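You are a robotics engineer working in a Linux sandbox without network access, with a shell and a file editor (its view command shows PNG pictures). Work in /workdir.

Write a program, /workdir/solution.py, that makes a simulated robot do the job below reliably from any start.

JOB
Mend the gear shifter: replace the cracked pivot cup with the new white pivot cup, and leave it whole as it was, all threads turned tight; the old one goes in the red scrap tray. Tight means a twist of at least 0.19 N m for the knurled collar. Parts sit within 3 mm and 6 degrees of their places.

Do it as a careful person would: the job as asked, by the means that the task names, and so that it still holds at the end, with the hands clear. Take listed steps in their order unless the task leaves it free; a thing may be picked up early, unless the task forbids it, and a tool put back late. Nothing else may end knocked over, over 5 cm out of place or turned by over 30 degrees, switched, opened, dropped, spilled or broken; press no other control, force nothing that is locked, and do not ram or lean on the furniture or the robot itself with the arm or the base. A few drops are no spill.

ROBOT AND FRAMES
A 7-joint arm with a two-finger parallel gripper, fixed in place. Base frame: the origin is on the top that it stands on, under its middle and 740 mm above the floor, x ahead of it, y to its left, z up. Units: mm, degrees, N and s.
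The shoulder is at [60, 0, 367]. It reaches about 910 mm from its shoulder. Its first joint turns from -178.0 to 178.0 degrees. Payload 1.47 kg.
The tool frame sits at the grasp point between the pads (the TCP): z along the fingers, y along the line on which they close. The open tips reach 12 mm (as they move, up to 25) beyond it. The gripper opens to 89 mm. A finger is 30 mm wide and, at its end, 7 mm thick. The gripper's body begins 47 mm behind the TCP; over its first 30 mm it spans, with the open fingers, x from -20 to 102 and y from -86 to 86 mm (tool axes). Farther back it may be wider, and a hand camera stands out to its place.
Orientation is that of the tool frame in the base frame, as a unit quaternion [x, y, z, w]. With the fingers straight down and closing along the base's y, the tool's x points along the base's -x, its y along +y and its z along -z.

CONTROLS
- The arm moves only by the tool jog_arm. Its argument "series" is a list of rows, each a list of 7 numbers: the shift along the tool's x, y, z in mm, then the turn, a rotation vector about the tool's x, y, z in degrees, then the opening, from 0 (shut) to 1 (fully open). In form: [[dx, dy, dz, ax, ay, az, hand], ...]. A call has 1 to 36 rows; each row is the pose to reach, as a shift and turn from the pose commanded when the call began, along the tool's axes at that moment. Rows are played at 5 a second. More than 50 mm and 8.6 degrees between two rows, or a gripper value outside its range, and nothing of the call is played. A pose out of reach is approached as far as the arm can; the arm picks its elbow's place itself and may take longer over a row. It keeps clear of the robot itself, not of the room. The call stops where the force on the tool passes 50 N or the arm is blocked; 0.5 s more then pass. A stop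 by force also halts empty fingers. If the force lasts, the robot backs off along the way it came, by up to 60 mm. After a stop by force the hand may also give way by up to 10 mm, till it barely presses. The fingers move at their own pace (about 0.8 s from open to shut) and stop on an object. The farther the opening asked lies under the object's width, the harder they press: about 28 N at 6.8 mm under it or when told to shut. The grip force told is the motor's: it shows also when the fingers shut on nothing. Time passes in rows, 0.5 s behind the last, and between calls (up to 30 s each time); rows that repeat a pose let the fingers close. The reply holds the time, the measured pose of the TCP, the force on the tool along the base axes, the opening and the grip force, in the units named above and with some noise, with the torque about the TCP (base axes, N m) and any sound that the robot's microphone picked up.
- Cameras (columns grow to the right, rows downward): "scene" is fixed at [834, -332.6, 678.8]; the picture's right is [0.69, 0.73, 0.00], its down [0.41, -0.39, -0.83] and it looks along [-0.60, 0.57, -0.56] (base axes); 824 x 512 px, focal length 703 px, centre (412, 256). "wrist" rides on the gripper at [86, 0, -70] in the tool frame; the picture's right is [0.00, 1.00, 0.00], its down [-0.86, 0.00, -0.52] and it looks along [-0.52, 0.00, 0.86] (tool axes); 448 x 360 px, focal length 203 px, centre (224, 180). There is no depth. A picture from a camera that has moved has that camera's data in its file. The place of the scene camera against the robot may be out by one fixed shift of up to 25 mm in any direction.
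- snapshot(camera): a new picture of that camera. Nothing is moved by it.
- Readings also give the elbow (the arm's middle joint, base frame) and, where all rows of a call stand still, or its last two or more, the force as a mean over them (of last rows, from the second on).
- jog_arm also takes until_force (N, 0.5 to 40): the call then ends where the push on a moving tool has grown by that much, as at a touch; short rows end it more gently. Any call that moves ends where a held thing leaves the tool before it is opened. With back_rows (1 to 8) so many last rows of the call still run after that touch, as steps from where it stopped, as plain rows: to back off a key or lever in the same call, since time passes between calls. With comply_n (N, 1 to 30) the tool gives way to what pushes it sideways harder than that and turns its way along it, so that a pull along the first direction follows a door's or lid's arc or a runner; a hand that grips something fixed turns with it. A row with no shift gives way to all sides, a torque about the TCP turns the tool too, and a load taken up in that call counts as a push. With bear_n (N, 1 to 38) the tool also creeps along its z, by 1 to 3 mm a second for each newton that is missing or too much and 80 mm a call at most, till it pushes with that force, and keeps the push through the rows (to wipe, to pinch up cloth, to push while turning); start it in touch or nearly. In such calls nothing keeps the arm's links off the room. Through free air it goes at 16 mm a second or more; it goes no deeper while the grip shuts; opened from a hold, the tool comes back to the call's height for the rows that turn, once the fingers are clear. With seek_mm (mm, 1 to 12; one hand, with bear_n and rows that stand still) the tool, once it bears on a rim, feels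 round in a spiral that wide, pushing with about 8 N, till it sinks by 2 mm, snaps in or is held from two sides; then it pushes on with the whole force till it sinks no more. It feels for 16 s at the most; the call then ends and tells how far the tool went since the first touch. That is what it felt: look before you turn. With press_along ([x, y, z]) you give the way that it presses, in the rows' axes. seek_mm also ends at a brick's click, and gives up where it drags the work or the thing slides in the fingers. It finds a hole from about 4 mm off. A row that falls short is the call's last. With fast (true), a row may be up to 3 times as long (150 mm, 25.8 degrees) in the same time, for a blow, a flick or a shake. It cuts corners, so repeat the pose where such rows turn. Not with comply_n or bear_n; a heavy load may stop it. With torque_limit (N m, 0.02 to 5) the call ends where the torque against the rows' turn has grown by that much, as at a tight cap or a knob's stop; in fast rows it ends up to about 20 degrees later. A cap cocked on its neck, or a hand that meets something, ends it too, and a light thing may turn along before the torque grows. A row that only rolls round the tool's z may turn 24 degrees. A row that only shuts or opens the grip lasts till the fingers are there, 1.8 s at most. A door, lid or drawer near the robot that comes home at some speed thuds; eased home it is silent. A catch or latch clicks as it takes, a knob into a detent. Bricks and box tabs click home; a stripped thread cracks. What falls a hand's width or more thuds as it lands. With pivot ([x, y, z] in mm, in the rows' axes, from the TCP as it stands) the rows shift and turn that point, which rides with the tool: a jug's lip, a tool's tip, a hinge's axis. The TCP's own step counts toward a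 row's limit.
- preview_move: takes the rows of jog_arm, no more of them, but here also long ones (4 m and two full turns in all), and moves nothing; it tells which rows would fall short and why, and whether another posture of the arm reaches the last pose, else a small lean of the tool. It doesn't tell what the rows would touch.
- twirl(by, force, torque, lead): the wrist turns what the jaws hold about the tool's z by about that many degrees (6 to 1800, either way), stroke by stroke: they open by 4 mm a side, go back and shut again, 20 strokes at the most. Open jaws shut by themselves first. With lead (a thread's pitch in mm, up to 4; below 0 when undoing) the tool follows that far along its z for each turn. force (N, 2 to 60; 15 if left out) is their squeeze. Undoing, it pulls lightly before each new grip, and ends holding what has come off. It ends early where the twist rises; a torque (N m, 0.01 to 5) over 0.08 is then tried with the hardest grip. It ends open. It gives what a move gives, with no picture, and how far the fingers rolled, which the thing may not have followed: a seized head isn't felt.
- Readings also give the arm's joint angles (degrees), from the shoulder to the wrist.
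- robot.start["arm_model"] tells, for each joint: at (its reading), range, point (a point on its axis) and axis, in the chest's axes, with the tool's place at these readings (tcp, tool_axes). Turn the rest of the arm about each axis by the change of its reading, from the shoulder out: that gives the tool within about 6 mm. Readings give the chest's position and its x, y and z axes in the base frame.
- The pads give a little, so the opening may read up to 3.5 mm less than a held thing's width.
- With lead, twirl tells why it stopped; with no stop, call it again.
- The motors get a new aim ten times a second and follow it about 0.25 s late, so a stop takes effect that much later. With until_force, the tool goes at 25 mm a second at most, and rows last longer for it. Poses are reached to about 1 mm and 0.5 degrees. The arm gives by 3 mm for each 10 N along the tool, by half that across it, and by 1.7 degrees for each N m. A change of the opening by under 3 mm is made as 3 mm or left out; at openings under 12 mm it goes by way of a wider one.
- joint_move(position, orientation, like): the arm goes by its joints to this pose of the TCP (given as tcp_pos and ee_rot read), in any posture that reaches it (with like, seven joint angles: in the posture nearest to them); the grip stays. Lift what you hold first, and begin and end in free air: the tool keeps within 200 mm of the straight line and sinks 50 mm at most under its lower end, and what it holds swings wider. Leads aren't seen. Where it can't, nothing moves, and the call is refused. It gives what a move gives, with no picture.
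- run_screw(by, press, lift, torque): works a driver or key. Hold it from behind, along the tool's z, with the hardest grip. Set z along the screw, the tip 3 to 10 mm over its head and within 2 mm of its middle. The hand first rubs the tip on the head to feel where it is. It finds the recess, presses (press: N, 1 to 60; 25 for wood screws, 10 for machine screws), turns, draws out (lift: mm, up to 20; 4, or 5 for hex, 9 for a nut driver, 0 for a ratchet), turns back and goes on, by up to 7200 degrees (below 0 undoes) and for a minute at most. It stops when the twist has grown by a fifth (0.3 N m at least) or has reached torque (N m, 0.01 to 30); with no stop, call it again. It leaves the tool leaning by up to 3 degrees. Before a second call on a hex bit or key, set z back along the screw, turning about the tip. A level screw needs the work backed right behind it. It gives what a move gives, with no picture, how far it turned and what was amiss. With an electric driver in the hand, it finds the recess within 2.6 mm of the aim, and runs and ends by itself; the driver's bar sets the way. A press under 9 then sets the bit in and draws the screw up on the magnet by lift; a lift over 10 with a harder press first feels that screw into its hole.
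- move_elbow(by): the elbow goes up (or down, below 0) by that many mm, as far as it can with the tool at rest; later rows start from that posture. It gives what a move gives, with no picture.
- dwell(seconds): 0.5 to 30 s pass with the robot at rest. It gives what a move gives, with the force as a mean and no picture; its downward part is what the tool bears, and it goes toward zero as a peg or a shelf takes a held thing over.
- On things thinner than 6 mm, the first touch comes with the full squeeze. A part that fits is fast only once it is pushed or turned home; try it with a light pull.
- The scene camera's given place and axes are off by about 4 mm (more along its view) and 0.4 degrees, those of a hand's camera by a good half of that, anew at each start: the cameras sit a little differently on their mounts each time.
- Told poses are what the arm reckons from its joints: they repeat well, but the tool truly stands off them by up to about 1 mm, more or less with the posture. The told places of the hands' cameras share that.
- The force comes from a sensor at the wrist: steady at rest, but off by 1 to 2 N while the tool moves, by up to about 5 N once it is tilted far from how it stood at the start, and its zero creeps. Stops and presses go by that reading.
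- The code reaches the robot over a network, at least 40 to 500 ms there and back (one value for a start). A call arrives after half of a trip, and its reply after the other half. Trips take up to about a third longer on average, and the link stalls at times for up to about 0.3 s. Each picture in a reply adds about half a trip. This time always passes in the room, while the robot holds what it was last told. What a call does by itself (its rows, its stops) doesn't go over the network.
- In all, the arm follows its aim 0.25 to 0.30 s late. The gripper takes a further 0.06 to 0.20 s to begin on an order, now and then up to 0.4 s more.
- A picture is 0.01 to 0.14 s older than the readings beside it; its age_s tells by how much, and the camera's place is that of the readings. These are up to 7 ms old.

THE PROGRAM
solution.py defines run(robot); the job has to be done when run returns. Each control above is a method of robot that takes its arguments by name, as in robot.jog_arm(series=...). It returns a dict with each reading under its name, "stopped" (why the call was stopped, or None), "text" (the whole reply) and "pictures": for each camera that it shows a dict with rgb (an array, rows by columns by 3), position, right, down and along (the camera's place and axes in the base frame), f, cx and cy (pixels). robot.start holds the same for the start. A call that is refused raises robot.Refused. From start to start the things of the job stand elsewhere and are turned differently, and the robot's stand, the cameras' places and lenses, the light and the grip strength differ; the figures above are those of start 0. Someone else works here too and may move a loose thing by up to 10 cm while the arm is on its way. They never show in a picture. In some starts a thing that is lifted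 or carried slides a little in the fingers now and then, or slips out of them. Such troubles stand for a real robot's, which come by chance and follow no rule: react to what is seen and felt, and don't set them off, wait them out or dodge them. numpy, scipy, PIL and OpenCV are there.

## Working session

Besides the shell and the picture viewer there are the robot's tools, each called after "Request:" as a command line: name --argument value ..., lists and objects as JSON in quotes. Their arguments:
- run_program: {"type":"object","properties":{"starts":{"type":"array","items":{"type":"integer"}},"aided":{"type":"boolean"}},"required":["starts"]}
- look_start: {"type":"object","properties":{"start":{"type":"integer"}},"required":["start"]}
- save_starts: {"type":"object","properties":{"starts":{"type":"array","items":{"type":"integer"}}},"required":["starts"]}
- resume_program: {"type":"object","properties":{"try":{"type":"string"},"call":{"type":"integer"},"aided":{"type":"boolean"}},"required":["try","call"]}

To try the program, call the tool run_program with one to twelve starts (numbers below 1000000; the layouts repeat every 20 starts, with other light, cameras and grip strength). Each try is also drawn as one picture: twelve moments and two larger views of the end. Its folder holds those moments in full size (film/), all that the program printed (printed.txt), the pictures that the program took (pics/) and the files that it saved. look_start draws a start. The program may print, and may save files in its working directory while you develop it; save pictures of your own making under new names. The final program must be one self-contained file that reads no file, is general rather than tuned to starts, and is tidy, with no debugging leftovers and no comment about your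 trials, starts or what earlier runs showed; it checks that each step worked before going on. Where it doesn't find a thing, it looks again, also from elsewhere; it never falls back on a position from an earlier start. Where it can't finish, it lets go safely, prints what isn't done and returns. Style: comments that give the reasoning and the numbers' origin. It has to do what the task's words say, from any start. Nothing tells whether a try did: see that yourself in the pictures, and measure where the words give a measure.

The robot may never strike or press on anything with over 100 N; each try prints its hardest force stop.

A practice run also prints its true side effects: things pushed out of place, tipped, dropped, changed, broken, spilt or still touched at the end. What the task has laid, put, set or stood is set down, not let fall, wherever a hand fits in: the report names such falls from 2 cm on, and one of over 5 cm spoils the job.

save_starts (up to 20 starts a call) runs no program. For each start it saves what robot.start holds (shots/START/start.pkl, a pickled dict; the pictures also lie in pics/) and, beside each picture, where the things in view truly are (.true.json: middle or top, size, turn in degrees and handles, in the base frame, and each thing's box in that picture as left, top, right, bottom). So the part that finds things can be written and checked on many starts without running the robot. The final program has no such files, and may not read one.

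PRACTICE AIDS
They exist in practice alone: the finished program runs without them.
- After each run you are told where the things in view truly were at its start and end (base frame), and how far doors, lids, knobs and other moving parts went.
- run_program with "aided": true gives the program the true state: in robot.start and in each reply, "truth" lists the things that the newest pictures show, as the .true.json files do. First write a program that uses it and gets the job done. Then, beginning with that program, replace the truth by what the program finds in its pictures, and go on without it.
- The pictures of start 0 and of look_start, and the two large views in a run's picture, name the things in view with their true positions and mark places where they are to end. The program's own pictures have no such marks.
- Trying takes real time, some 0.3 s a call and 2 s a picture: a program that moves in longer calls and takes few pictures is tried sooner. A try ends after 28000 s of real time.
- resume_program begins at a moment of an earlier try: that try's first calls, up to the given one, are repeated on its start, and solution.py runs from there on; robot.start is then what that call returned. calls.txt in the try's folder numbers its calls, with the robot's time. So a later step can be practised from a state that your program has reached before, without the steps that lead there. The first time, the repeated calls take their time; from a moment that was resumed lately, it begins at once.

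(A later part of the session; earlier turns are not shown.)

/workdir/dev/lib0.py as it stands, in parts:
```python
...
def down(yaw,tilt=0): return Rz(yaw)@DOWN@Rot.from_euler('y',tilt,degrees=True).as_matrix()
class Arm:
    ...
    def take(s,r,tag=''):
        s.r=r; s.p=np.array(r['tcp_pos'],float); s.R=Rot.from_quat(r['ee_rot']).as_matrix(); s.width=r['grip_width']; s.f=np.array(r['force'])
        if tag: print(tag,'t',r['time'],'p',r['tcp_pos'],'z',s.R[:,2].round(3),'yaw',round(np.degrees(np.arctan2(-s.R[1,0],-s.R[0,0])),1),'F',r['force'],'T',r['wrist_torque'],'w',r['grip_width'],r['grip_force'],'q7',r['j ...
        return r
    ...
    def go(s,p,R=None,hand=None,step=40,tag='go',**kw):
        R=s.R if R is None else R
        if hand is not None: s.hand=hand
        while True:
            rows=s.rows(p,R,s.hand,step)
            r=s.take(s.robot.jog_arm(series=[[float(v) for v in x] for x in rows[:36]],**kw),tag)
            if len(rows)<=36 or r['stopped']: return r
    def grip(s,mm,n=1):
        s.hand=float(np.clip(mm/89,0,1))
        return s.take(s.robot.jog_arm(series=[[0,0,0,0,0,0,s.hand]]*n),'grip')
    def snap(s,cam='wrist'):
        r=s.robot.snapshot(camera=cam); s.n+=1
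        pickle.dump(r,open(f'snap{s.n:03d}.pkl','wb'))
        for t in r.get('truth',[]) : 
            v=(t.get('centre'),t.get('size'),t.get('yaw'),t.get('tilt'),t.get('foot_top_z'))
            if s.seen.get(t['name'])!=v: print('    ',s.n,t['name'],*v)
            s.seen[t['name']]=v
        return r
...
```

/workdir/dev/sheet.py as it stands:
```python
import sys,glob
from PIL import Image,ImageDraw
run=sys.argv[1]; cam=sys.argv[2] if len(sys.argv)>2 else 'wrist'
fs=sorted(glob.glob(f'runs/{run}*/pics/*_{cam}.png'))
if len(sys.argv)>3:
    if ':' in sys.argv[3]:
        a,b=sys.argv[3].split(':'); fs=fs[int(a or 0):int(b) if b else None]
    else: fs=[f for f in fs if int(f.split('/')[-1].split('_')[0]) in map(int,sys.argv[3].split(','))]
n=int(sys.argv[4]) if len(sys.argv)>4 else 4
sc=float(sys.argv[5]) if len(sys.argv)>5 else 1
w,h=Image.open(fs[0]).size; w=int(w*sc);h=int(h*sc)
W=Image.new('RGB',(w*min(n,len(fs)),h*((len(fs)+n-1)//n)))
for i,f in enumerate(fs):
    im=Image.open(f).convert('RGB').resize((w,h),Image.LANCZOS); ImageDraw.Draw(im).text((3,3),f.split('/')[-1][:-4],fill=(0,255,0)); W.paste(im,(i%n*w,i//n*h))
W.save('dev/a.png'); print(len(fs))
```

```bash
cd /workdir; head -58 runs/005_start0/printed.txt | cut -c1-135; python3 dev/sheet.py 005 wrist -16:
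```

```text
dwell t 305.2 p [379.9, 90.2, 240.1] z [-0.006 -0.    -1.   ] yaw -179.8 F [0.2, 0.3, -1.6] T [-0.04, 0.02, 0.0] w 12.0 27.9 q7 0.0 ['m
dwell t 306.6 p [379.9, 90.2, 240.1] z [-0.006 -0.    -1.   ] yaw -179.8 F [0.1, 0.3, -1.5] T [-0.05, 0.0, 0.0] w 12.0 27.7 q7 0.0 ['me
still t 307.8 p [379.9, 90.2, 240.1] z [-0.006 -0.    -1.   ] yaw -179.8 F [0.1, 0.3, -1.5] T [-0.05, 0.01, 0.0] w 12.0 27.7 q7 0.0 ['m
still t 309.0 p [379.9, 90.2, 240.1] z [-0.006 -0.    -1.   ] yaw -179.8 F [0.1, 0.3, -1.6] T [-0.04, 0.01, 0.0] w 12.0 28.3 q7 0.0 ['m
still t 310.2 p [379.9, 90.2, 240.1] z [-0.006 -0.    -1.   ] yaw -179.8 F [0.1, 0.3, -1.5] T [-0.04, 0.0, 0.0] w 12.0 28.1 q7 0.0 ['me
x.3 t 311.4 p [379.9, 90.2, 240.1] z [-0.006 -0.    -1.   ] yaw -179.8 F [0.1, 0.3, -1.5] T [-0.04, 0.01, 0.0] w 12.0 27.1 q7 0.0 []
x.3 t 312.5 p [379.9, 90.2, 240.1] z [-0.006 -0.    -1.   ] yaw -179.8 F [0.1, 0.4, -1.5] T [-0.05, 0.0, -0.01] w 12.0 28.0 q7 0.0 []
x.3 t 313.7 p [380.3, 89.4, 240.5] z [-0.006 -0.    -1.   ] yaw -179.8 F [0.1, 0.4, -1.5] T [-0.06, 0.0, 0.0] w 12.0 27.9 q7 -0.1 []
x.3 t 314.9 p [380.9, 90.1, 240.2] z [-0.006 -0.    -1.   ] yaw -179.8 F [0.0, 0.1, -1.4] T [-0.02, -0.01, 0.0] w 12.0 28.0 q7 0.1 []
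z-3 t 316.1 p [381.0, 90.1, 243.6] z [-0.006 -0.    -1.   ] yaw -179.8 F [0.0, 0.3, -1.7] T [-0.03, -0.01, 0.0] w 12.0 27.7 q7 -0.1 []
z-3 t 317.2 p [381.0, 90.1, 246.0] z [-0.006 -0.    -1.   ] yaw -179.8 F [0.1, 0.4, -1.7] T [-0.06, -0.01, -0.01] w 12.0 28.5 q7 -0.1 [
z-3 t 318.4 p [380.3, 89.9, 249.0] z [-0.006 -0.    -1.   ] yaw -179.8 F [0.1, 0.3, -1.7] T [-0.04, 0.0, 0.0] w 12.0 27.8 q7 -0.2 []
z-30 t 319.5 p [381.3, 90.2, 279.5] z [-0.006 -0.    -1.   ] yaw -179.8 F [0.2, 0.1, -1.5] T [-0.02, 0.0, 0.0] w 12.0 28.4 q7 -0.5 []
dwell t 321.0 p [381.2, 90.1, 279.1] z [-0.006 -0.    -1.   ] yaw -179.8 F [0.2, 0.1, -1.9] T [-0.01, 0.01, 0.0] w 12.0 27.4 q7 -0.5 ['
dwell t 322.4 p [381.2, 90.1, 279.1] z [-0.006 -0.    -1.   ] yaw -179.8 F [0.1, 0.1, -1.9] T [-0.01, 0.01, 0.0] w 12.0 27.8 q7 -0.5 ['
z30 t 323.5 p [380.5, 89.7, 248.7] z [-0.008 -0.    -1.   ] yaw -179.8 F [0.2, -0.1, -1.7] T [0.01, 0.02, 0.0] w 12.0 28.0 q7 0.1 []
still t 324.7 p [380.6, 89.6, 249.0] z [-0.006 -0.    -1.   ] yaw -179.8 F [0.1, 0.2, -1.2] T [-0.03, 0.0, 0.0] w 12.0 27.8 q7 0.0 ['me
still t 325.9 p [380.6, 89.6, 249.0] z [-0.006 -0.    -1.   ] yaw -179.8 F [0.1, 0.3, -1.2] T [-0.04, 0.0, 0.0] w 12.0 28.0 q7 0.0 ['me
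go t 328.3 p [650.9, 109.3, 239.9] z [-0.002 -0.002 -1.   ] yaw -179.8 F [0.2, 0.1, -1.4] T [0.01, 0.01, 0.01] w 12.0 28.0 q7 24.1 []
     1 white pivot cup [530.0, 184.0, 15.0] [30.0, 30.0, 29.0] -166.0 0 [0.0, 29.0]
     1 shift lever [651.0, 110.0, 200.0] [25.0, 25.0, 128.0] 0.0 0 [136.0, 264.0]
     1 blue seat ring [651.0, 110.0, 199.0] [30.0, 30.0, 12.0] 0.0 0 [193.0, 205.0]
     1 rubber dust boot [540.0, 61.0, 21.0] [57.0, 57.0, 42.0] 0.0 0 [0.0, 42.0]
     1 knurled collar [419.0, 230.0, 18.0] [50.0, 50.0, 36.0] -7.0 0 [0.0, 36.0]
     1 cracked pivot cup [380.0, 90.0, 81.0] [30.0, 30.0, 29.0] 0.0 0 [66.0, 95.0]
     1 lever holder [650.0, 110.0, 20.0] [70.0, 70.0, 40.0] 0.0 0 [0.0, 40.0]
     1 leaflet [381.0, 419.0, 133.0] [420.0, 193.0, 265.0] -1.0 0 [0.0, 265.0]
go t 330.4 p [650.2, 111.0, 155.4] z [ 0.004  0.004 -1.   ] yaw 179.5 F [0.2, 0.3, -1.3] T [-0.04, 0.0, 0.0] w 12.0 28.2 q7 27.1 []
     2 shift lever [650.0, 112.0, 114.0] [25.0, 25.0, 128.0] -1.0 0 [50.0, 179.0]
     2 blue seat ring [650.0, 112.0, 113.0] [30.0, 30.0, 12.0] -1.0 1 [107.0, 119.0]
go t 335.6 p [650.5, 109.3, 108.6] z [ 0.004  0.004 -1.   ] yaw 179.5 F [0.5, 0.2, 0.0] T [-0.04, -0.06, 0.01] w 12.0 28.1 q7 29.0 ["st
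     3 shift lever [650.0, 111.0, 68.0] [25.0, 25.0, 128.0] -1.0 1 [4.0, 133.0]
     3 blue seat ring [650.0, 111.0, 67.0] [30.0, 30.0, 12.0] -1.0 0 [61.0, 73.0]
grip t 338.0 p [650.0, 109.5, 108.4] z [ 0.004  0.004 -1.   ] yaw 179.5 F [0.1, 0.1, 0.1] T [-0.01, 0.0, 0.01] w 40.0 0.0 q7 29.1 ['mea
     4 shift lever [650.0, 111.0, 68.0] [25.0, 25.0, 128.0] -1.0 0 [4.0, 133.0]
go t 340.1 p [649.6, 109.7, 199.9] z [ 0.006  0.004 -1.   ] yaw 179.5 F [0.3, 0.1, 0.0] T [-0.04, 0.02, 0.01] w 40.0 0.0 q7 25.6 []
go t 343.2 p [380.0, 90.5, 201.1] z [ 0.008  0.004 -1.   ] yaw 179.5 F [0.0, 0.3, -0.1] T [-0.04, 0.0, 0.01] w 40.0 0.1 q7 0.9 []
grip t 344.8 p [380.3, 90.5, 201.1] z [ 0.004  0.004 -1.   ] yaw 179.5 F [0.2, 0.4, 0.1] T [-0.06, 0.01, 0.01] w 45.3 0.1 q7 0.9 ['mean
go t 346.2 p [379.3, 90.1, 140.1] z [-0.002 -0.004 -1.   ] yaw 179.7 F [-0.2, 0.2, 0.2] T [-0.03, -0.04, 0.01] w 45.3 0.1 q7 11.1 []
     6 scrap None [144.0, 104.0] 0.0 None None
     6 red scrap tray [60.0, 360.0, 15.0] [150.0, 110.0, 30.0] 0.0 0 [0.0, 30.0]
go t 350.0 p [381.1, 89.4, 110.3] z [ 0.002 -0.004 -1.   ] yaw 179.5 F [0.1, 0.2, 0.1] T [-0.02, 0.01, 0.0] w 45.3 0.0 q7 25.7 []
grip t 353.0 p [381.3, 89.9, 110.3] z [ 0.004 -0.    -1.   ] yaw 179.5 F [-0.1, 0.1, 0.3] T [-0.02, 0.03, 0.0] w 29.9 16.1 q7 25.6 ['me
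go t 354.8 p [380.5, 89.9, 111.7] z [ 0.008 -0.002 -1.   ] yaw 179.5 F [2.1, -0.2, -0.3] T [-0.03, -0.05, -0.01] w 29.9 16.1 q7 24.9 []
go t 355.9 p [379.7, 89.6, 114.9] z [ 0.008 -0.    -1.   ] yaw 179.7 F [3.1, -0.2, -0.8] T [-0.01, -0.11, -0.01] w 29.9 16.2 q7 22.9 []
go t 357.5 p [379.1, 90.1, 119.7] z [ 0.004 -0.002 -1.   ] yaw 179.5 F [0.2, -0.9, -0.5] T [-0.05, 0.01, -0.01] w 29.9 16.3 q7 20.2 []
go t 359.1 p [380.8, 90.9, 130.7] z [ 0.006 -0.    -1.   ] yaw 179.5 F [0.0, 0.2, -0.2] T [-0.01, -0.02, 0.01] w 29.9 16.2 q7 15.1 []
go t 362.7 p [379.5, 89.4, 179.6] z [ 0.006 -0.    -1.   ] yaw 179.5 F [0.1, 0.1, -0.3] T [-0.01, -0.01, 0.01] w 29.9 16.3 q7 2.1 []
     9 cracked pivot cup [379.0, 90.0, 150.0] [30.0, 30.0, 29.0] 0.0 5 [134.0, 165.0]
go t 365.1 p [380.3, 90.1, 319.9] z [ 0.006 -0.    -1.   ] yaw 179.7 F [-0.1, 0.3, -0.3] T [-0.04, -0.03, 0.0] w 29.9 15.9 q7 -2.2 []
go t 367.2 p [300.3, 260.6, 320.7] z [-0.002  0.006 -1.   ] yaw -133.1 F [0.2, 0.2, -0.1] T [-0.03, 0.0, -0.01] w 29.9 16.4 q7 -20.7 []
go t 370.4 p [61.4, 359.4, 319.4] z [-0.    -0.003 -1.   ] yaw -90.3 F [0.0, 0.2, -0.2] T [-0.03, -0.02, 0.01] w 29.9 16.7 q7 -23.5 []
     10 cracked pivot cup [61.0, 359.0, 289.0] [30.0, 30.0, 29.0] 90.0 4 [274.0, 305.0]
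go t 374.2 p [58.6, 359.4, 80.3] z [-0.001 -0.004 -1.   ] yaw -90.1 F [0.0, 0.3, -0.1] T [-0.04, -0.02, 0.0] w 29.9 16.1 q7 30.3 []
     11 cracked pivot cup [58.0, 359.0, 51.0] [30.0, 30.0, 29.0] 90.0 4 [35.0, 66.0]
go t 378.3 p [59.3, 360.0, 48.7] z [-0.001 -0.004 -1.   ] yaw -90.1 F [0.2, 0.2, -0.2] T [-0.02, 0.01, -0.01] w 29.9 16.2 q7 38.2 ["sto
     12 cracked pivot cup [58.0, 359.0, 19.0] [30.0, 30.0, 29.0] 90.0 0 [5.0, 34.0]
grip t 381.2 p [59.4, 360.0, 48.7] z [-0.001 -0.004 -1.   ] yaw -90.1 F [0.0, 0.3, 0.0] T [-0.04, -0.02, 0.0] w 45.3 0.0 q7 38.2 ['mean
16
```

View /workdir/dev/a.png

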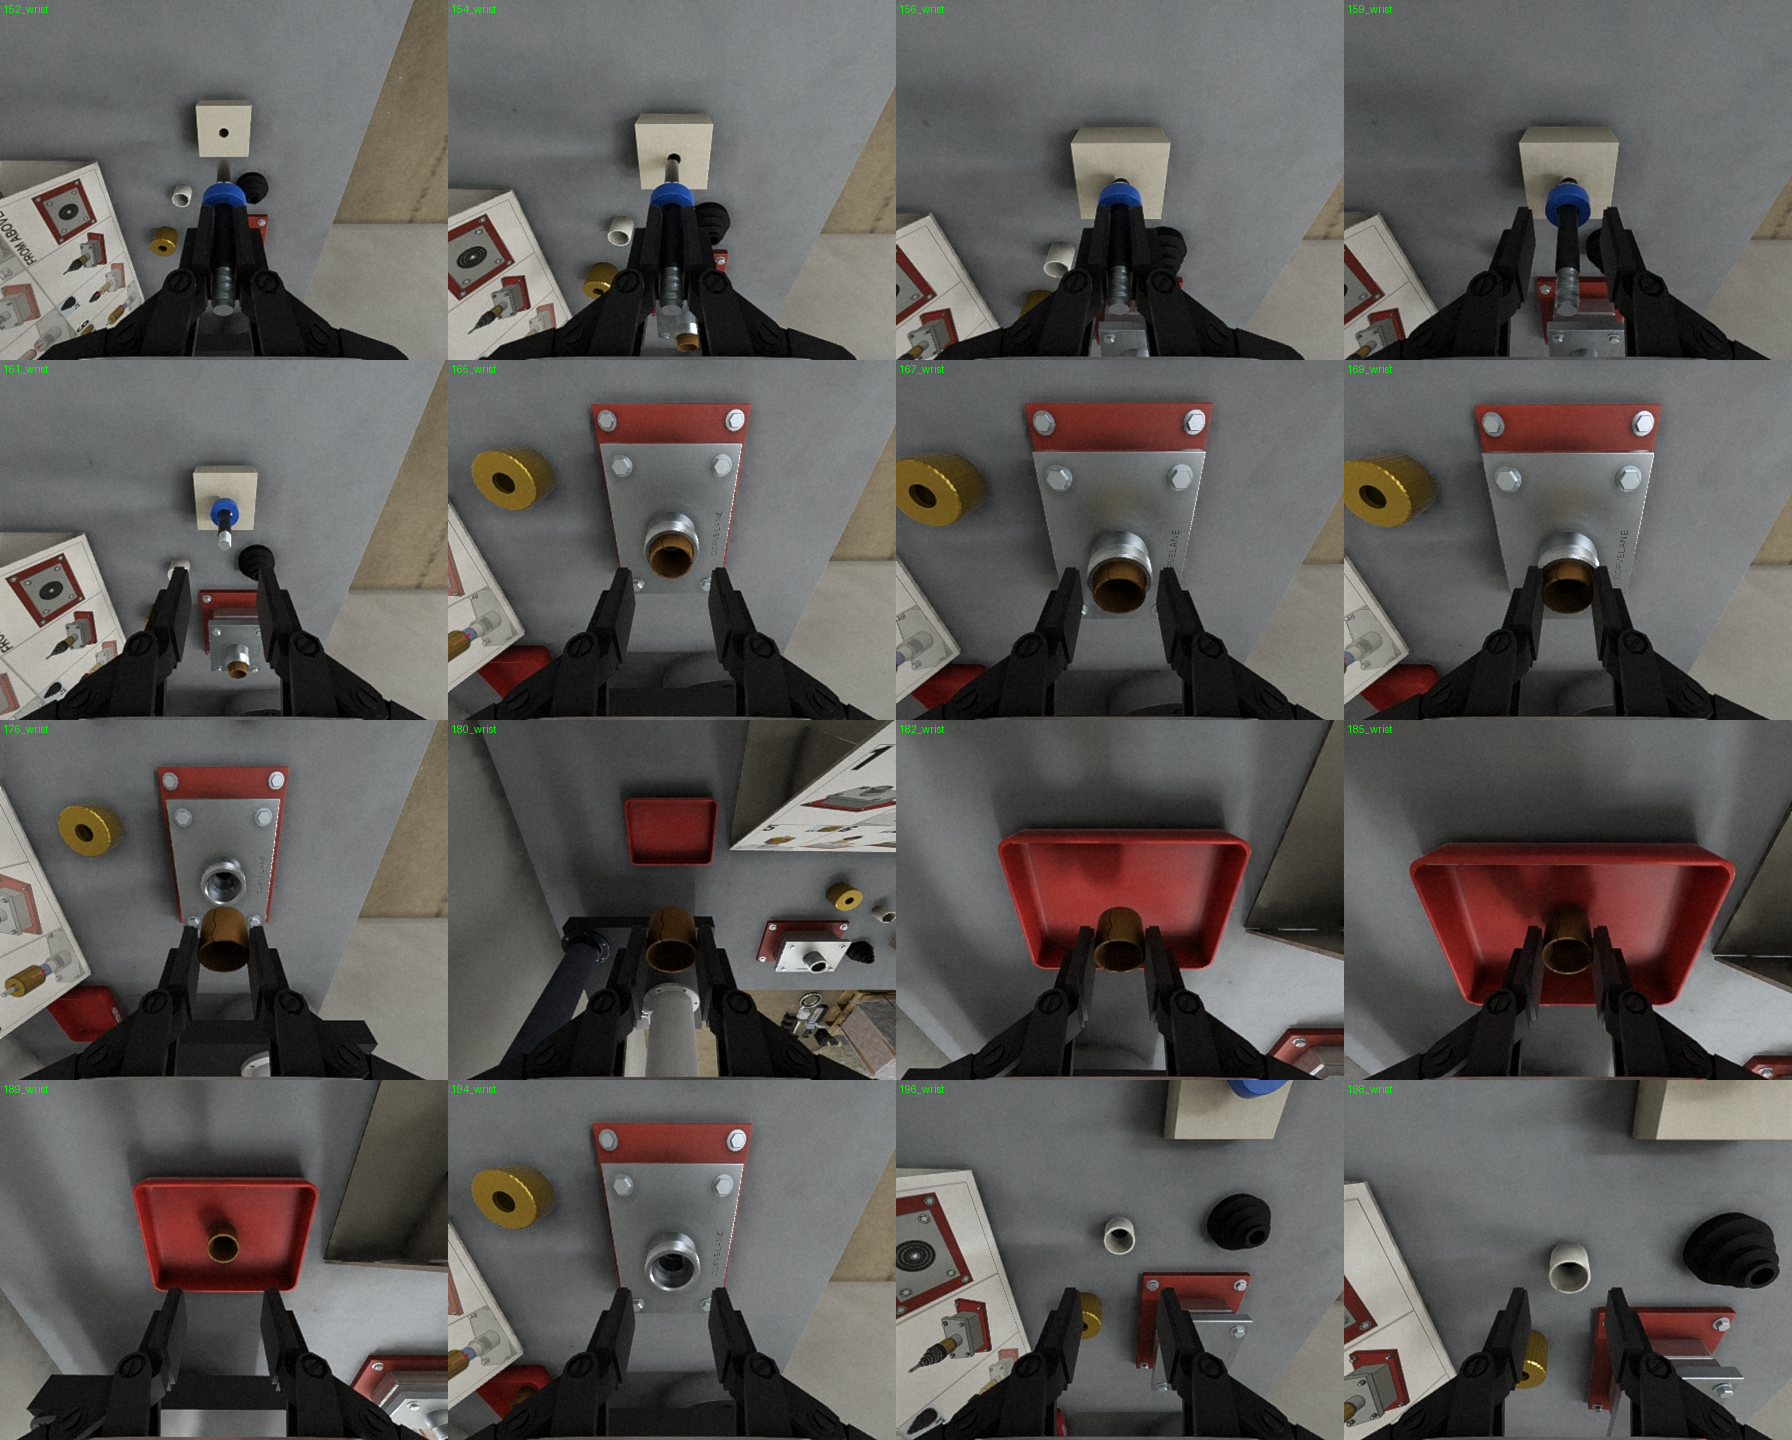

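```bash
cd /workdir; tail -1 runs/005_start0/calls.txt; cat > dev/e5.py <<'E'
def run(robot):
    a=Arm(robot)
    for w in (89,57,45,30,12):
        a.go([590,230,40]); a.grip(w); a.go([590,230,5],step=1.5,until_force=3)
    a.go([590,230,80]); a.grip(50)
    a.go([530,184,80],down(180)); a.go([530,184,43],down(180),step=10)
    a.grip(0,2); a.snap()
    a.go([530,184,160]); a.snap()
    a.go([380,90,160],down(180)); a.snap()
    a.go([380,90,132],down(180)); a.snap()
    a.go([380,90,100],step=1.5,until_force=5); a.snap()
    a.take(robot.jog_arm(series=[[0,0,0,0,0,0,0]]*3,bear_n=12,seek_mm=4),'seek'); a.snap()
    a.grip(45); a.snap()
    a.go([380,90,200]); a.grip(35); a.go([650,110.5,200],down(180)); a.go([650,110.5,109],step=10); a.grip(0,2)
    a.go([650,110.5,160],step=6); a.go([650,110.5,240]); a.go([380,90,240],down(180)); a.snap()
    a.go([380,90,205],down(180)); a.snap()
    a.go([380,90,135],step=2,until_force=6); a.snap()
    a.grip(45); a.snap()
    a.go([380,90,220]); a.grip(70); a.go([419,230,220],down(180)); a.go([419,230,47]); a.grip(0,2); a.snap()
    a.go([419,230,235]); a.go([380,90,235],down(180)); a.snap()
    a.go([380,90,120],step=3.3,until_force=5); a.snap()
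E
cat dev/lib0.py dev/e5.py > solution.py
```

```text
170 397.2 s snapshot
```

Request:
resume_program --try "005_start0" --call 170 --aided true

```text
start 0: the program ran to its end; ended at 514 s after 59 calls; force stops 0; side effects: sh lever is still touched; picture: runs/006_start0/film.png
truly, at the start (base frame, mm): white pivot cup middle [530.0, 184.0, 15.0], turned -166.0 degrees; shift lever middle [380.0, 90.0, 102.0], turned 0.0 degrees; rubber dust boot middle [380.0, 90.0, 121.0], turned 0.0 degrees; knurled collar middle [380.0, 90.0, 94.0], turned 0.0 degrees; scrap top [60.0, 360.0, 4.0], turned 0.0 degrees
truly, at the end (base frame, mm): white pivot cup middle [380.0, 90.0, 81.0], turned -165.0 degrees; shift lever middle [380.0, 91.0, 102.0], turned -1.0 degrees; blue seat ring middle [380.0, 91.0, 101.0], turned -1.0 degrees; rubber dust boot middle [540.0, 61.0, 21.0], turned 0.0 degrees; knurled collar middle [483.0, 194.0, 18.0], turned -12.0 degrees; cracked pivot cup middle [58.0, 359.0, 19.0], turned 90.0 degrees; scrap top [60.0, 360.0, 4.0], turned 0.0 degrees; lever holder middle [650.0, 110.0, 20.0], turned 0.0 degrees; leaflet middle [381.0, 419.0, 133.0], turned -1.0 degrees
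0, 89.0, 200.0] [25.0, 25.0, 128.0] -1.0 0 [136.0, 265.0]
     8 blue seat ring [379.0, 89.0, 199.0] [30.0, 30.0, 12.0] -1.0 0 [193.0, 205.0]
go t 483.4 p [380.5, 89.8, 206.0] z [ 0.    -0.006 -1.   ] yaw -180.0 F [0.0, 0.1, -1.1] T [-0.02, -0.02, 0.02] w 12.0 27.5 q7 9.1 []
     9 shift lever [379.0, 90.0, 166.0] [25.0, 25.0, 128.0] -1.0 1 [102.0, 231.0]
     9 blue seat ring [379.0, 90.0, 165.0] [30.0, 30.0, 12.0] -1.0 1 [159.0, 171.0]
go t 491.9 p [380.6, 90.3, 141.4] z [ 0.    -0.006 -1.   ] yaw -180.0 F [-0.4, -0.2, 0.6] T [0.02, -0.02, 0.02] w 12.0 27.7 q7 14.5 ["stopped in row 35: the force on the tool changed by as much as was asked; the commanded pose now lies on the row's line, as far along as the tool got"]
     10 shift lever [380.0, 90.0, 102.0] [25.0, 25.0, 128.0] -1.0 0 [37.0, 166.0]
     10 blue seat ring [380.0, 91.0, 101.0] [30.0, 30.0, 12.0] -1.0 0 [95.0, 107.0]
grip t 494.3 p [380.6, 90.3, 141.4] z [ 0.    -0.006 -1.   ] yaw -180.0 F [-0.2, -0.1, 0.2] T [0.02, -0.03, 0.01] w 45.3 0.2 q7 14.5 ['mean force: [-0.16, -0.16, 0.27]']
go t 496.3 p [379.3, 89.5, 219.9] z [ 0.004 -0.006 -1.   ] yaw -180.0 F [0.3, 0.3, 0.4] T [-0.04, 0.05, 0.01] w 45.3 0.0 q7 8.5 []
grip t 497.9 p [379.3, 89.4, 219.7] z [ 0.    -0.006 -1.   ] yaw -180.0 F [0.0, 0.4, 0.0] T [-0.05, 0.0, 0.02] w 69.9 0.1 q7 8.6 ['mean force: [-0.04, 0.4, -0.01]']
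go t 499.8 p [419.5, 231.0, 220.4] z [ 0.004 -0.002 -1.   ] yaw 179.9 F [-0.1, 0.0, 0.2] T [0.01, -0.03, 0.01] w 69.9 0.1 q7 33.8 []
go t 501.8 p [419.0, 230.2, 46.9] z [ 0.002 -0.    -1.   ] yaw 179.9 F [0.0, 0.3, 0.0] T [-0.02, 0.0, 0.02] w 69.9 0.1 q7 54.5 []
grip t 503.9 p [418.7, 229.7, 46.9] z [ 0.002  0.002 -1.   ] yaw 179.9 F [0.1, 0.2, 0.0] T [-0.02, -0.01, 0.02] w 0.0 23.0 q7 54.5 ['mean force: [0.09, 0.19, -0.01]']
     12 knurled collar [483.0, 194.0, 18.0] [50.0, 50.0, 36.0] -12.0 0 [0.0, 36.0]
go t 506.6 p [418.9, 230.3, 234.8] z [ 0.004  0.004 -1.   ] yaw 179.9 F [-0.3, 0.0, 0.1] T [-0.01, -0.05, 0.02] w 0.0 22.2 q7 31.9 []
go t 508.5 p [380.2, 89.7, 235.5] z [-0.002 -0.002 -1.   ] yaw 180.0 F [0.0, 0.0, 0.2] T [-0.01, 0.0, 0.01] w 0.0 23.2 q7 8.0 []
go t 513.2 p [380.4, 90.7, 191.0] z [-0.002 -0.004 -1.   ] yaw 180.0 F [0.2, -0.2, 0.6] T [0.01, -0.02, 0.01] w 0.0 22.2 q7 9.7 ["stopped in row 16: the force on the tool changed by as much as was asked; the commanded pose now lies on the row's line, as far along as the tool got"]
     14 shift lever [380.0, 91.0, 102.0] [25.0, 25.0, 128.0] -1.0 1 [37.0, 166.0]
```

```bash
cd /workdir; head -62 runs/006_start0/printed.txt | cut -c1-150 | grep -v "^     1 [lr]"; grep seek runs/006_start0/printed.txt;  grep collar runs/006_start0/printed.txt; tail -12 runs/006_start0/calls.txt
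```

```text
go t 399.0 p [590.3, 230.2, 40.1] z [-0.004 -0.006 -1.   ] yaw 180.0 F [-0.1, 0.2, 0.1] T [-0.03, -0.03, 0.02] w 45.3 0.1 q7 38.3 []
grip t 400.8 p [590.1, 230.3, 39.7] z [ 0.    -0.004 -1.   ] yaw -180.0 F [0.0, 0.2, 0.0] T [-0.03, 0.0, 0.01] w 88.8 0.0 q7 38.4 ['mean force: [0.0, 
go t 406.1 p [590.1, 230.5, 13.1] z [ 0.    -0.002 -1.   ] yaw -180.0 F [0.3, 0.0, 0.4] T [0.02, -0.01, 0.0] w 88.8 0.2 q7 38.8 ["stopped in row 22: t
go t 407.5 p [589.8, 230.0, 40.1] z [ 0.    -0.004 -1.   ] yaw -180.0 F [0.1, 0.1, -0.1] T [-0.02, 0.01, 0.01] w 88.8 0.1 q7 38.1 []
grip t 409.1 p [589.8, 230.0, 40.0] z [ 0.    -0.004 -1.   ] yaw -180.0 F [0.0, 0.3, -0.1] T [-0.05, 0.0, 0.01] w 56.8 0.0 q7 38.1 ['mean force: [0.0,
go t 412.9 p [590.1, 229.3, 22.8] z [ 0.    -0.004 -1.   ] yaw -180.0 F [-0.1, -0.1, 0.1] T [-0.01, -0.01, 0.01] w 56.8 0.0 q7 38.3 ["stopped in row 1
go t 414.2 p [589.3, 230.3, 39.4] z [-0.002 -0.004 -1.   ] yaw 180.0 F [0.1, 0.3, -0.3] T [-0.03, 0.0, 0.0] w 56.8 0.0 q7 38.0 []
grip t 415.6 p [589.9, 230.2, 39.7] z [ 0.    -0.004 -1.   ] yaw -180.0 F [-0.1, 0.3, -0.2] T [-0.04, -0.02, 0.0] w 44.9 0.1 q7 38.0 ['mean force: [-0
go t 419.1 p [589.6, 229.7, 24.4] z [ 0.    -0.004 -1.   ] yaw -180.0 F [0.0, 0.1, 0.3] T [-0.03, -0.02, 0.0] w 44.9 0.0 q7 38.2 ["stopped in row 13: 
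go t 420.3 p [589.8, 230.4, 39.5] z [ 0.    -0.004 -1.   ] yaw -180.0 F [-0.4, 0.3, -0.3] T [-0.05, -0.05, 0.01] w 44.9 0.1 q7 37.9 []
grip t 421.9 p [590.2, 230.5, 39.8] z [ 0.    -0.004 -1.   ] yaw -180.0 F [-0.3, 0.3, -0.1] T [-0.04, -0.04, 0.02] w 29.9 0.0 q7 37.9 ['mean force: [-
go t 425.3 p [590.1, 230.4, 25.7] z [ 0.    -0.004 -1.   ] yaw -180.0 F [-0.3, 0.3, 0.5] T [-0.05, -0.02, 0.02] w 29.9 0.1 q7 38.0 ["stopped in row 12
go t 426.5 p [590.0, 229.0, 39.5] z [ 0.    -0.004 -1.   ] yaw -180.0 F [0.0, 0.1, -0.3] T [0.0, -0.02, 0.01] w 29.9 0.0 q7 37.6 []
grip t 428.1 p [590.3, 229.2, 39.8] z [ 0.    -0.004 -1.   ] yaw -180.0 F [-0.1, 0.1, 0.0] T [-0.02, -0.03, 0.01] w 12.0 0.0 q7 37.6 ['mean force: [-0
go t 431.4 p [589.6, 230.2, 25.9] z [ 0.    -0.004 -1.   ] yaw -180.0 F [-0.1, 0.2, 0.4] T [-0.05, -0.04, 0.01] w 12.0 0.1 q7 38.0 ["stopped in row 12
go t 432.9 p [590.7, 230.0, 79.8] z [ 0.    -0.004 -1.   ] yaw -180.0 F [-0.2, 0.3, 0.0] T [-0.04, -0.03, 0.01] w 12.0 0.1 q7 36.4 []
grip t 434.7 p [590.1, 229.3, 79.6] z [ 0.    -0.004 -1.   ] yaw -180.0 F [0.2, 0.3, -0.1] T [-0.04, 0.02, 0.02] w 49.9 0.2 q7 36.4 ['mean force: [0.1
go t 436.1 p [529.4, 184.6, 80.1] z [ 0.002 -0.004 -1.   ] yaw -180.0 F [-0.1, 0.3, -0.1] T [-0.04, -0.02, 0.01] w 49.9 0.2 q7 35.8 []
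go t 437.8 p [530.8, 184.4, 43.4] z [-0.004  0.008 -1.   ] yaw -180.0 F [0.0, 0.1, -0.1] T [-0.01, -0.01, 0.01] w 49.9 0.0 q7 36.6 []
grip t 439.8 p [530.6, 184.2, 43.6] z [-0.004  0.008 -1.   ] yaw -180.0 F [-0.2, 0.1, 0.5] T [-0.01, -0.02, 0.01] w 29.9 28.0 q7 36.6 ['mean force: [-
     1 white pivot cup [530.0, 185.0, 15.0] [30.0, 30.0, 29.0] -166.0 0 [0.0, 29.0]
     1 shift lever [650.0, 111.0, 68.0] [25.0, 25.0, 128.0] -1.0 0 [4.0, 133.0]
     1 blue seat ring [650.0, 111.0, 67.0] [30.0, 30.0, 12.0] -1.0 0 [61.0, 73.0]
     1 knurled collar [419.0, 230.0, 18.0] [50.0, 50.0, 36.0] -7.0 0 [0.0, 36.0]
     1 cracked pivot cup [58.0, 359.0, 19.0] [30.0, 30.0, 29.0] 90.0 0 [4.0, 33.0]
go t 442.2 p [529.8, 184.0, 160.0] z [-0.006  0.008 -1.   ] yaw -180.0 F [0.0, 0.2, 0.0] T [-0.03, -0.02, 0.01] w 29.9 27.4 q7 30.2 []
     2 white pivot cup [529.0, 185.0, 130.0] [30.0, 30.0, 29.0] -166.0 0 [116.0, 145.0]
go t 444.8 p [379.6, 90.1, 159.6] z [ 0.004  0.    -1.   ] yaw -180.0 F [-0.1, 0.0, -0.4] T [-0.02, -0.02, 0.01] w 29.9 27.8 q7 11.3 []
     3 white pivot cup [380.0, 90.0, 130.0] [30.0, 30.0, 29.0] -166.0 0 [116.0, 145.0]
     3 scrap None [144.0, 104.0] 0.0 None None
     3 red scrap tray [60.0, 360.0, 15.0] [150.0, 110.0, 30.0] 0.0 0 [0.0, 30.0]
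go t 447.5 p [380.5, 89.3, 131.3] z [ 0.002  0.    -1.   ] yaw -180.0 F [-0.1, 0.4, 0.0] T [-0.04, -0.03, 0.02] w 29.9 27.4 q7 15.0 []
     4 white pivot cup [380.0, 90.0, 102.0] [30.0, 30.0, 29.0] -166.0 0 [88.0, 117.0]
go t 452.4 p [380.0, 89.7, 109.7] z [ 0.002  0.    -1.   ] yaw -180.0 F [-0.3, 0.1, 0.3] T [-0.01, -0.04, 0.03] w 29.9 28.3 q7 19.7 ["stopped in row 1
     5 white pivot cup [380.0, 90.0, 81.0] [30.0, 30.0, 29.0] -166.0 0 [66.0, 95.0]
seek t 460.2 p [380.3, 89.0, 109.5] z [ 0.002  0.004 -1.   ] yaw -178.9 F [-0.2, 1.2, 0.6] T [0.0, -0.04, 0.02] w 29.9 28.1 q7 17.9 ['mean force: [-0.
     6 white pivot cup [380.0, 90.0, 81.0] [30.0, 30.0, 29.0] -165.0 0 [66.0, 95.0]
grip t 462.4 p [380.3, 89.0, 109.4] z [ 0.002  0.004 -1.   ] yaw -178.9 F [-0.1, 0.1, 0.0] T [0.0, -0.03, 0.02] w 44.9 0.0 q7 17.8 ['mean force: [-0.2
go t 464.8 p [380.3, 90.1, 200.4] z [ 0.002  0.006 -1.   ] yaw -178.9 F [-0.2, 0.5, -0.2] T [-0.07, -0.04, 0.01] w 44.9 0.0 q7 7.0 []
grip t 466.1 p [380.4, 90.1, 200.3] z [ 0.002  0.006 -1.   ] yaw -178.9 F [-0.2, 0.5, -0.1] T [-0.07, -0.03, 0.01] w 34.7 0.1 q7 7.0 ['mean force: [-0
go t 469.3 p [648.9, 110.7, 200.5] z [ 0.  0. -1.] yaw -180.0 F [-0.2, 0.2, 0.0] T [-0.02, -0.04, 0.01] w 34.7 0.0 q7 18.3 []
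go t 472.3 p [650.4, 110.3, 107.8] z [-0.002 -0.    -1.   ] yaw -180.0 F [-0.1, 0.2, 0.2] T [-0.02, -0.03, 0.02] w 34.7 0.0 q7 19.9 []
grip t 474.0 p [650.3, 110.1, 108.0] z [-0.002 -0.    -1.   ] yaw -180.0 F [-0.3, 0.1, 0.2] T [-0.02, -0.06, 0.02] w 12.0 27.7 q7 19.9 ['mean force: [
go t 476.8 p [650.1, 111.1, 160.2] z [-0.002 -0.    -1.   ] yaw -180.0 F [0.0, 0.2, -1.6] T [-0.02, -0.02, 0.02] w 12.0 27.9 q7 19.6 []
go t 479.1 p [649.5, 110.8, 239.0] z [-0.002 -0.    -1.   ] yaw -180.0 F [-0.1, 0.1, -1.4] T [-0.01, -0.03, 0.01] w 12.0 28.2 q7 17.7 []
go t 481.5 p [379.5, 89.6, 239.1] z [ 0.     0.002 -1.   ] yaw -180.0 F [-0.2, 0.5, -1.3] T [-0.07, -0.03, 0.01] w 12.0 27.6 q7 7.5 []
     8 shift lever [380.0, 89.0, 200.0] [25.0, 25.0, 128.0] -1.0 0 [136.0, 265.0]
     8 blue seat ring [379.0, 89.0, 199.0] [30.0, 30.0, 12.0] -1.0 0 [193.0, 205.0]
go t 483.4 p [380.5, 89.8, 206.0] z [ 0.    -0.006 -1.   ] yaw -180.0 F [0.0, 0.1, -1.1] T [-0.02, -0.02, 0.02] w 12.0 27.5 q7 9.1 []
     9 shift lever [379.0, 90.0, 166.0] [25.0, 25.0, 128.0] -1.0 1 [102.0, 231.0]
     9 blue seat ring [379.0, 90.0, 165.0] [30.0, 30.0, 12.0] -1.0 1 [159.0, 171.0]
go t 491.9 p [380.6, 90.3, 141.4] z [ 0.    -0.006 -1.   ] yaw -180.0 F [-0.4, -0.2, 0.6] T [0.02, -0.02, 0.02] w 12.0 27.7 q7 14.5 ["stopped in row 3
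     10 shift lever [380.0, 90.0, 102.0] [25.0, 25.0, 128.0] -1.0 0 [37.0, 166.0]
     10 blue seat ring [380.0, 91.0, 101.0] [30.0, 30.0, 12.0] -1.0 0 [95.0, 107.0]
grip t 494.3 p [380.6, 90.3, 141.4] z [ 0.    -0.006 -1.   ] yaw -180.0 F [-0.2, -0.1, 0.2] T [0.02, -0.03, 0.01] w 45.3 0.2 q7 14.5 ['mean force: [-0
go t 496.3 p [379.3, 89.5, 219.9] z [ 0.004 -0.006 -1.   ] yaw -180.0 F [0.3, 0.3, 0.4] T [-0.04, 0.05, 0.01] w 45.3 0.0 q7 8.5 []
grip t 497.9 p [379.3, 89.4, 219.7] z [ 0.    -0.006 -1.   ] yaw -180.0 F [0.0, 0.4, 0.0] T [-0.05, 0.0, 0.02] w 69.9 0.1 q7 8.6 ['mean force: [-0.04,
go t 499.8 p [419.5, 231.0, 220.4] z [ 0.004 -0.002 -1.   ] yaw 179.9 F [-0.1, 0.0, 0.2] T [0.01, -0.03, 0.01] w 69.9 0.1 q7 33.8 []
go t 501.8 p [419.0, 230.2, 46.9] z [ 0.002 -0.    -1.   ] yaw 179.9 F [0.0, 0.3, 0.0] T [-0.02, 0.0, 0.02] w 69.9 0.1 q7 54.5 []
seek t 460.2 p [380.3, 89.0, 109.5] z [ 0.002  0.004 -1.   ] yaw -178.9 F [-0.2, 1.2, 0.6] T [0.0, -0.04, 0.02] w 29.9 28.1 q7 17.9 ['mean force: [-0.86, 0.16, 7.95]', 'the tool went since the first touch: [0.3, -0.6, 0.1]', 'stopped in row 3: it sank and bears again, or is held from two sides; the commanded pose is now the measured one']
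     1 knurled collar [419.0, 230.0, 18.0] [50.0, 50.0, 36.0] -7.0 0 [0.0, 36.0]
     12 knurled collar [483.0, 194.0, 18.0] [50.0, 50.0, 36.0] -12.0 0 [0.0, 36.0]
218 494.7 s snapshot
219 496.3 s jog_arm
220 497.9 s jog_arm
221 499.8 s jog_arm
222 501.8 s jog_arm
223 503.9 s jog_arm
224 504.4 s snapshot
225 506.6 s jog_arm
226 508.5 s jog_arm
227 508.9 s snapshot
228 513.2 s jog_arm
229 513.7 s snapshot
```

```bash
cd /workdir; cat > dev/e6.py <<'E'
def run(robot):
    a=Arm(robot)
    def T(n): return np.array([t for t in a.snap()['truth'] if t['name']==n][0]['centre'])
    c=T('knurled collar')
    for z in (180,140,110,85):
        a.go([*c[:2],z]); c=T('knurled collar')
    a.go([*c[:2],85]); a.go([*c[:2],47]); a.grip(0,2); a.snap()
    a.go([*c[:2],235]); a.go([380,90,235],down(180)); a.snap()
    a.go([380,90,120],step=3.3,until_force=5); a.snap()
    # turn back
    rows=lambda d,n:[[0,0,0,0,0,d*(k+1)/n,0] for k in range(n)]
    for k in range(4): a.take(robot.jog_arm(series=rows(-40,3),bear_n=4),'back')
    a.snap()
    for k in range(8): a.take(robot.jog_arm(series=rows(40,3),bear_n=4,torque_limit=0.2),'fwd')
    a.snap()
    for k in range(3):
        a.take(robot.twirl(by=1800,force=20,lead=1.5,torque=0.3),'twirl'); a.snap()
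        if a.r['stopped']: break
E
cat dev/lib0.py dev/e6.py > solution.py
```

```text
(no output)
```

Request:
resume_program --try "006_start0" --call 221 --aided true

```text
start 0: the program ran to its end; ended at 649 s after 36 calls; force stops 0; side effects: none; picture: runs/007_start0/film.png
truly, at the start (base frame, mm): white pivot cup middle [530.0, 184.0, 15.0], turned -166.0 degrees; shift lever middle [380.0, 90.0, 102.0], turned 0.0 degrees; rubber dust boot middle [380.0, 90.0, 121.0], turned 0.0 degrees; knurled collar middle [380.0, 90.0, 94.0], turned 0.0 degrees; scrap top [60.0, 360.0, 4.0], turned 0.0 degrees
truly, at the end (base frame, mm): shift lever middle [380.0, 90.0, 102.0], turned -148.0 degrees; blue seat ring middle [380.0, 90.0, 101.0], turned -104.0 degrees; rubber dust boot middle [540.0, 61.0, 21.0], turned 0.0 degrees; knurled collar middle [380.0, 90.0, 94.0], turned 0.0 degrees; lever holder middle [650.0, 110.0, 20.0], turned 0.0 degrees; leaflet middle [381.0, 419.0, 133.0], turned -1.0 degrees; red scrap tray middle [60.0, 360.0, 15.0], turned 0.0 degrees
0.002 -1.   ] yaw -60.5 F [3.1, -1.5, 1.2] T [-0.12, 0.02, -0.37] w 49.7 27.7 q7 -103.2 []
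back t 533.2 p [380.1, 90.1, 124.6] z [ 0.006 -0.001 -1.   ] yaw -20.5 F [1.3, 1.6, 2.5] T [0.04, -0.03, -0.49] w 49.9 27.5 q7 -143.1 []
     9 knurled collar [380.0, 90.0, 100.0] [50.0, 50.0, 36.0] -4.0 0 [82.0, 118.0]
fwd t 535.4 p [380.4, 90.5, 124.5] z [ 0.005 -0.003 -1.   ] yaw -59.7 F [2.0, 1.3, 3.0] T [0.0, 0.0, 0.04] w 49.9 28.2 q7 -103.4 []
fwd t 536.9 p [381.0, 90.4, 124.5] z [ 0.003 -0.    -1.   ] yaw -99.7 F [0.6, 1.2, 5.5] T [0.0, 0.03, 0.06] w 49.9 28.1 q7 -63.9 []
fwd t 538.6 p [381.4, 90.2, 124.4] z [ 0.003 -0.001 -1.   ] yaw -139.5 F [0.5, 1.1, 5.6] T [0.0, 0.03, 0.06] w 49.9 27.4 q7 -24.0 []
fwd t 540.1 p [381.7, 89.8, 124.2] z [ 0.004  0.    -1.   ] yaw -179.7 F [2.0, -0.7, 5.3] T [-0.05, 0.04, 0.05] w 49.9 27.6 q7 16.1 []
fwd t 541.8 p [381.5, 89.3, 124.1] z [ 0.006 -0.002 -1.   ] yaw 140.4 F [2.0, -0.8, 4.8] T [-0.03, 0.04, 0.04] w 49.9 27.7 q7 56.4 []
fwd t 543.4 p [381.2, 89.0, 124.0] z [ 0.003 -0.005 -1.   ] yaw 100.3 F [0.4, -2.0, 6.1] T [-0.01, 0.03, 0.05] w 49.9 28.0 q7 96.7 []
fwd t 545.0 p [380.8, 89.1, 123.8] z [ 0.001 -0.002 -1.   ] yaw 60.3 F [1.7, -2.1, 2.9] T [0.07, -0.04, 0.04] w 49.9 28.1 q7 136.1 []
fwd t 546.6 p [380.2, 89.4, 123.7] z [-0.002 -0.    -1.   ] yaw 21.1 F [0.5, 0.0, 3.5] T [-0.01, -0.02, 0.05] w 49.9 28.0 q7 175.0 ['out of reach, approached as far as the arm can: row 3 (row 3: joint 7 at its end (1 is at the shoulder); short by 0.0 mm and 1.0 degrees)']
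     10 knurled collar [380.0, 90.0, 99.0] [50.0, 50.0, 36.0] 38.0 0 [81.0, 117.0]
twirl t 610.4 p [380.8, 90.1, 120.2] z [ 0.009  0.003 -1.   ] yaw 40.9 F [-0.1, 0.1, 0.0] T [-0.01, -0.04, 0.01] w 74.1 0.1 q7 155.1 ['mean force: [0.05, 0.08, 0.08]', 'fingers rolled: 880.0', 'strokes: 6']
     11 knurled collar [380.0, 90.0, 95.0] [50.0, 50.0, 36.0] -122.0 0 [77.0, 113.0]
twirl t 648.2 p [380.5, 89.6, 119.9] z [ 0.008  0.008 -1.   ] yaw -148.5 F [0.2, 0.1, -0.1] T [-0.01, 0.02, 0.0] w 74.1 0.0 q7 -16.2 ['mean force: [0.14, 0.22, -0.02]', 'fingers rolled: 231.0', 'strokes: 4', 'stopped: the twist at the wrist rose to the torque asked for']
     12 white pivot cup [380.0, 90.0, 81.0] [30.0, 30.0, 29.0] 94.0 0 [66.0, 95.0]
     12 shift lever [380.0, 90.0, 102.0] [25.0, 25.0, 128.0] -148.0 0 [37.0, 166.0]
     12 blue seat ring [380.0, 90.0, 101.0] [30.0, 30.0, 12.0] -104.0 0 [95.0, 107.0]
     12 knurled collar [380.0, 90.0, 94.0] [50.0, 50.0, 36.0] 0.0 0 [76.0, 112.0]
```

```bash
cd /workdir; head -32 runs/007_start0/printed.txt | cut -c1-150 | grep -v "^     1 [lrsbw]"; tail -8 runs/007_start0/calls.txt
```

```text
     1 knurled collar [419.0, 230.0, 18.0] [50.0, 50.0, 36.0] -7.0 0 [0.0, 36.0]
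     1 cracked pivot cup [58.0, 359.0, 19.0] [30.0, 30.0, 29.0] 90.0 0 [4.0, 33.0]
go t 501.8 p [418.3, 230.1, 180.5] z [ 0.004 -0.002 -1.   ] yaw 179.9 F [0.1, 0.0, -0.1] T [-0.01, 0.0, 0.02] w 69.9 0.0 q7 37.7 []
go t 503.9 p [419.5, 229.4, 139.3] z [ 0.004 -0.004 -1.   ] yaw 179.9 F [-0.1, 0.0, 0.2] T [0.01, -0.02, 0.01] w 69.9 0.0 q7 43.0 []
go t 505.8 p [418.6, 230.3, 110.2] z [ 0.006 -0.004 -1.   ] yaw 179.9 F [-0.4, 0.0, -0.2] T [-0.01, -0.07, 0.01] w 69.9 0.1 q7 47.2 []
go t 507.6 p [419.3, 230.4, 85.3] z [ 0.006 -0.002 -1.   ] yaw 179.9 F [-0.1, 0.2, 0.5] T [-0.02, -0.03, 0.02] w 69.9 0.0 q7 50.4 []
     5 knurled collar [480.0, 190.0, 18.0] [50.0, 50.0, 36.0] -6.0 0 [0.0, 36.0]
go t 509.6 p [479.9, 190.4, 84.0] z [-0.002  0.004 -1.   ] yaw 179.9 F [0.0, 0.1, 0.0] T [0.0, -0.01, 0.01] w 69.9 0.1 q7 40.5 []
go t 510.8 p [480.1, 189.7, 47.9] z [ 0.     0.002 -1.   ] yaw 179.9 F [-0.4, 0.3, 0.1] T [-0.04, -0.07, 0.01] w 69.9 0.0 q7 43.4 []
grip t 513.2 p [480.2, 189.5, 46.9] z [ 0.002  0.002 -1.   ] yaw 179.9 F [-0.2, -0.1, 0.3] T [0.0, -0.05, 0.01] w 49.7 27.7 q7 43.4 ['mean force: [-0.
go t 515.7 p [479.1, 189.6, 235.2] z [ 0.     0.002 -1.   ] yaw 179.9 F [0.0, 0.0, -1.2] T [0.02, 0.01, 0.0] w 49.7 28.0 q7 27.3 []
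go t 517.6 p [381.1, 90.3, 234.8] z [ 0.002  0.004 -1.   ] yaw 179.9 F [0.1, 0.4, -0.2] T [-0.04, 0.01, 0.01] w 49.7 27.7 q7 5.9 []
     7 knurled collar [382.0, 91.0, 206.0] [50.0, 50.0, 36.0] -6.0 0 [188.0, 224.0]
go t 526.1 p [379.6, 89.7, 129.3] z [ 0.     0.002 -1.   ] yaw 179.9 F [-0.7, 0.3, 0.6] T [-0.01, -0.02, 0.02] w 49.7 27.6 q7 15.0 ["stopped in row 34
     8 knurled collar [380.0, 90.0, 100.0] [50.0, 50.0, 36.0] -6.0 0 [82.0, 118.0]
back t 528.4 p [380.3, 89.3, 128.0] z [ 0.002  0.001 -1.   ] yaw -140.4 F [-0.9, -0.1, 3.6] T [0.0, 0.0, -0.34] w 49.7 27.4 q7 -24.3 []
back t 530.0 p [380.7, 89.7, 127.2] z [ 0.006 -0.001 -1.   ] yaw -100.6 F [2.0, -1.3, 1.7] T [0.01, -0.04, -0.45] w 49.7 27.6 q7 -63.7 []
back t 531.6 p [381.0, 89.2, 126.3] z [ 0.008 -0.002 -1.   ] yaw -60.5 F [3.1, -1.5, 1.2] T [-0.12, 0.02, -0.37] w 49.7 27.7 q7 -103.2 []
back t 533.2 p [380.1, 90.1, 124.6] z [ 0.006 -0.001 -1.   ] yaw -20.5 F [1.3, 1.6, 2.5] T [0.04, -0.03, -0.49] w 49.9 27.5 q7 -143.1 []
     9 knurled collar [380.0, 90.0, 100.0] [50.0, 50.0, 36.0] -4.0 0 [82.0, 118.0]
fwd t 535.4 p [380.4, 90.5, 124.5] z [ 0.005 -0.003 -1.   ] yaw -59.7 F [2.0, 1.3, 3.0] T [0.0, 0.0, 0.04] w 49.9 28.2 q7 -103.4 []
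fwd t 536.9 p [381.0, 90.4, 124.5] z [ 0.003 -0.    -1.   ] yaw -99.7 F [0.6, 1.2, 5.5] T [0.0, 0.03, 0.06] w 49.9 28.1 q7 -63.9 []
fwd t 538.6 p [381.4, 90.2, 124.4] z [ 0.003 -0.001 -1.   ] yaw -139.5 F [0.5, 1.1, 5.6] T [0.0, 0.03, 0.06] w 49.9 27.4 q7 -24.0 []
fwd t 540.1 p [381.7, 89.8, 124.2] z [ 0.004  0.    -1.   ] yaw -179.7 F [2.0, -0.7, 5.3] T [-0.05, 0.04, 0.05] w 49.9 27.6 q7 16.1 []
250 543.4 s jog_arm
251 545.0 s jog_arm
252 546.6 s jog_arm
253 547.1 s snapshot
254 610.4 s twirl
255 610.8 s snapshot
256 648.2 s twirl
257 648.6 s snapshot
```

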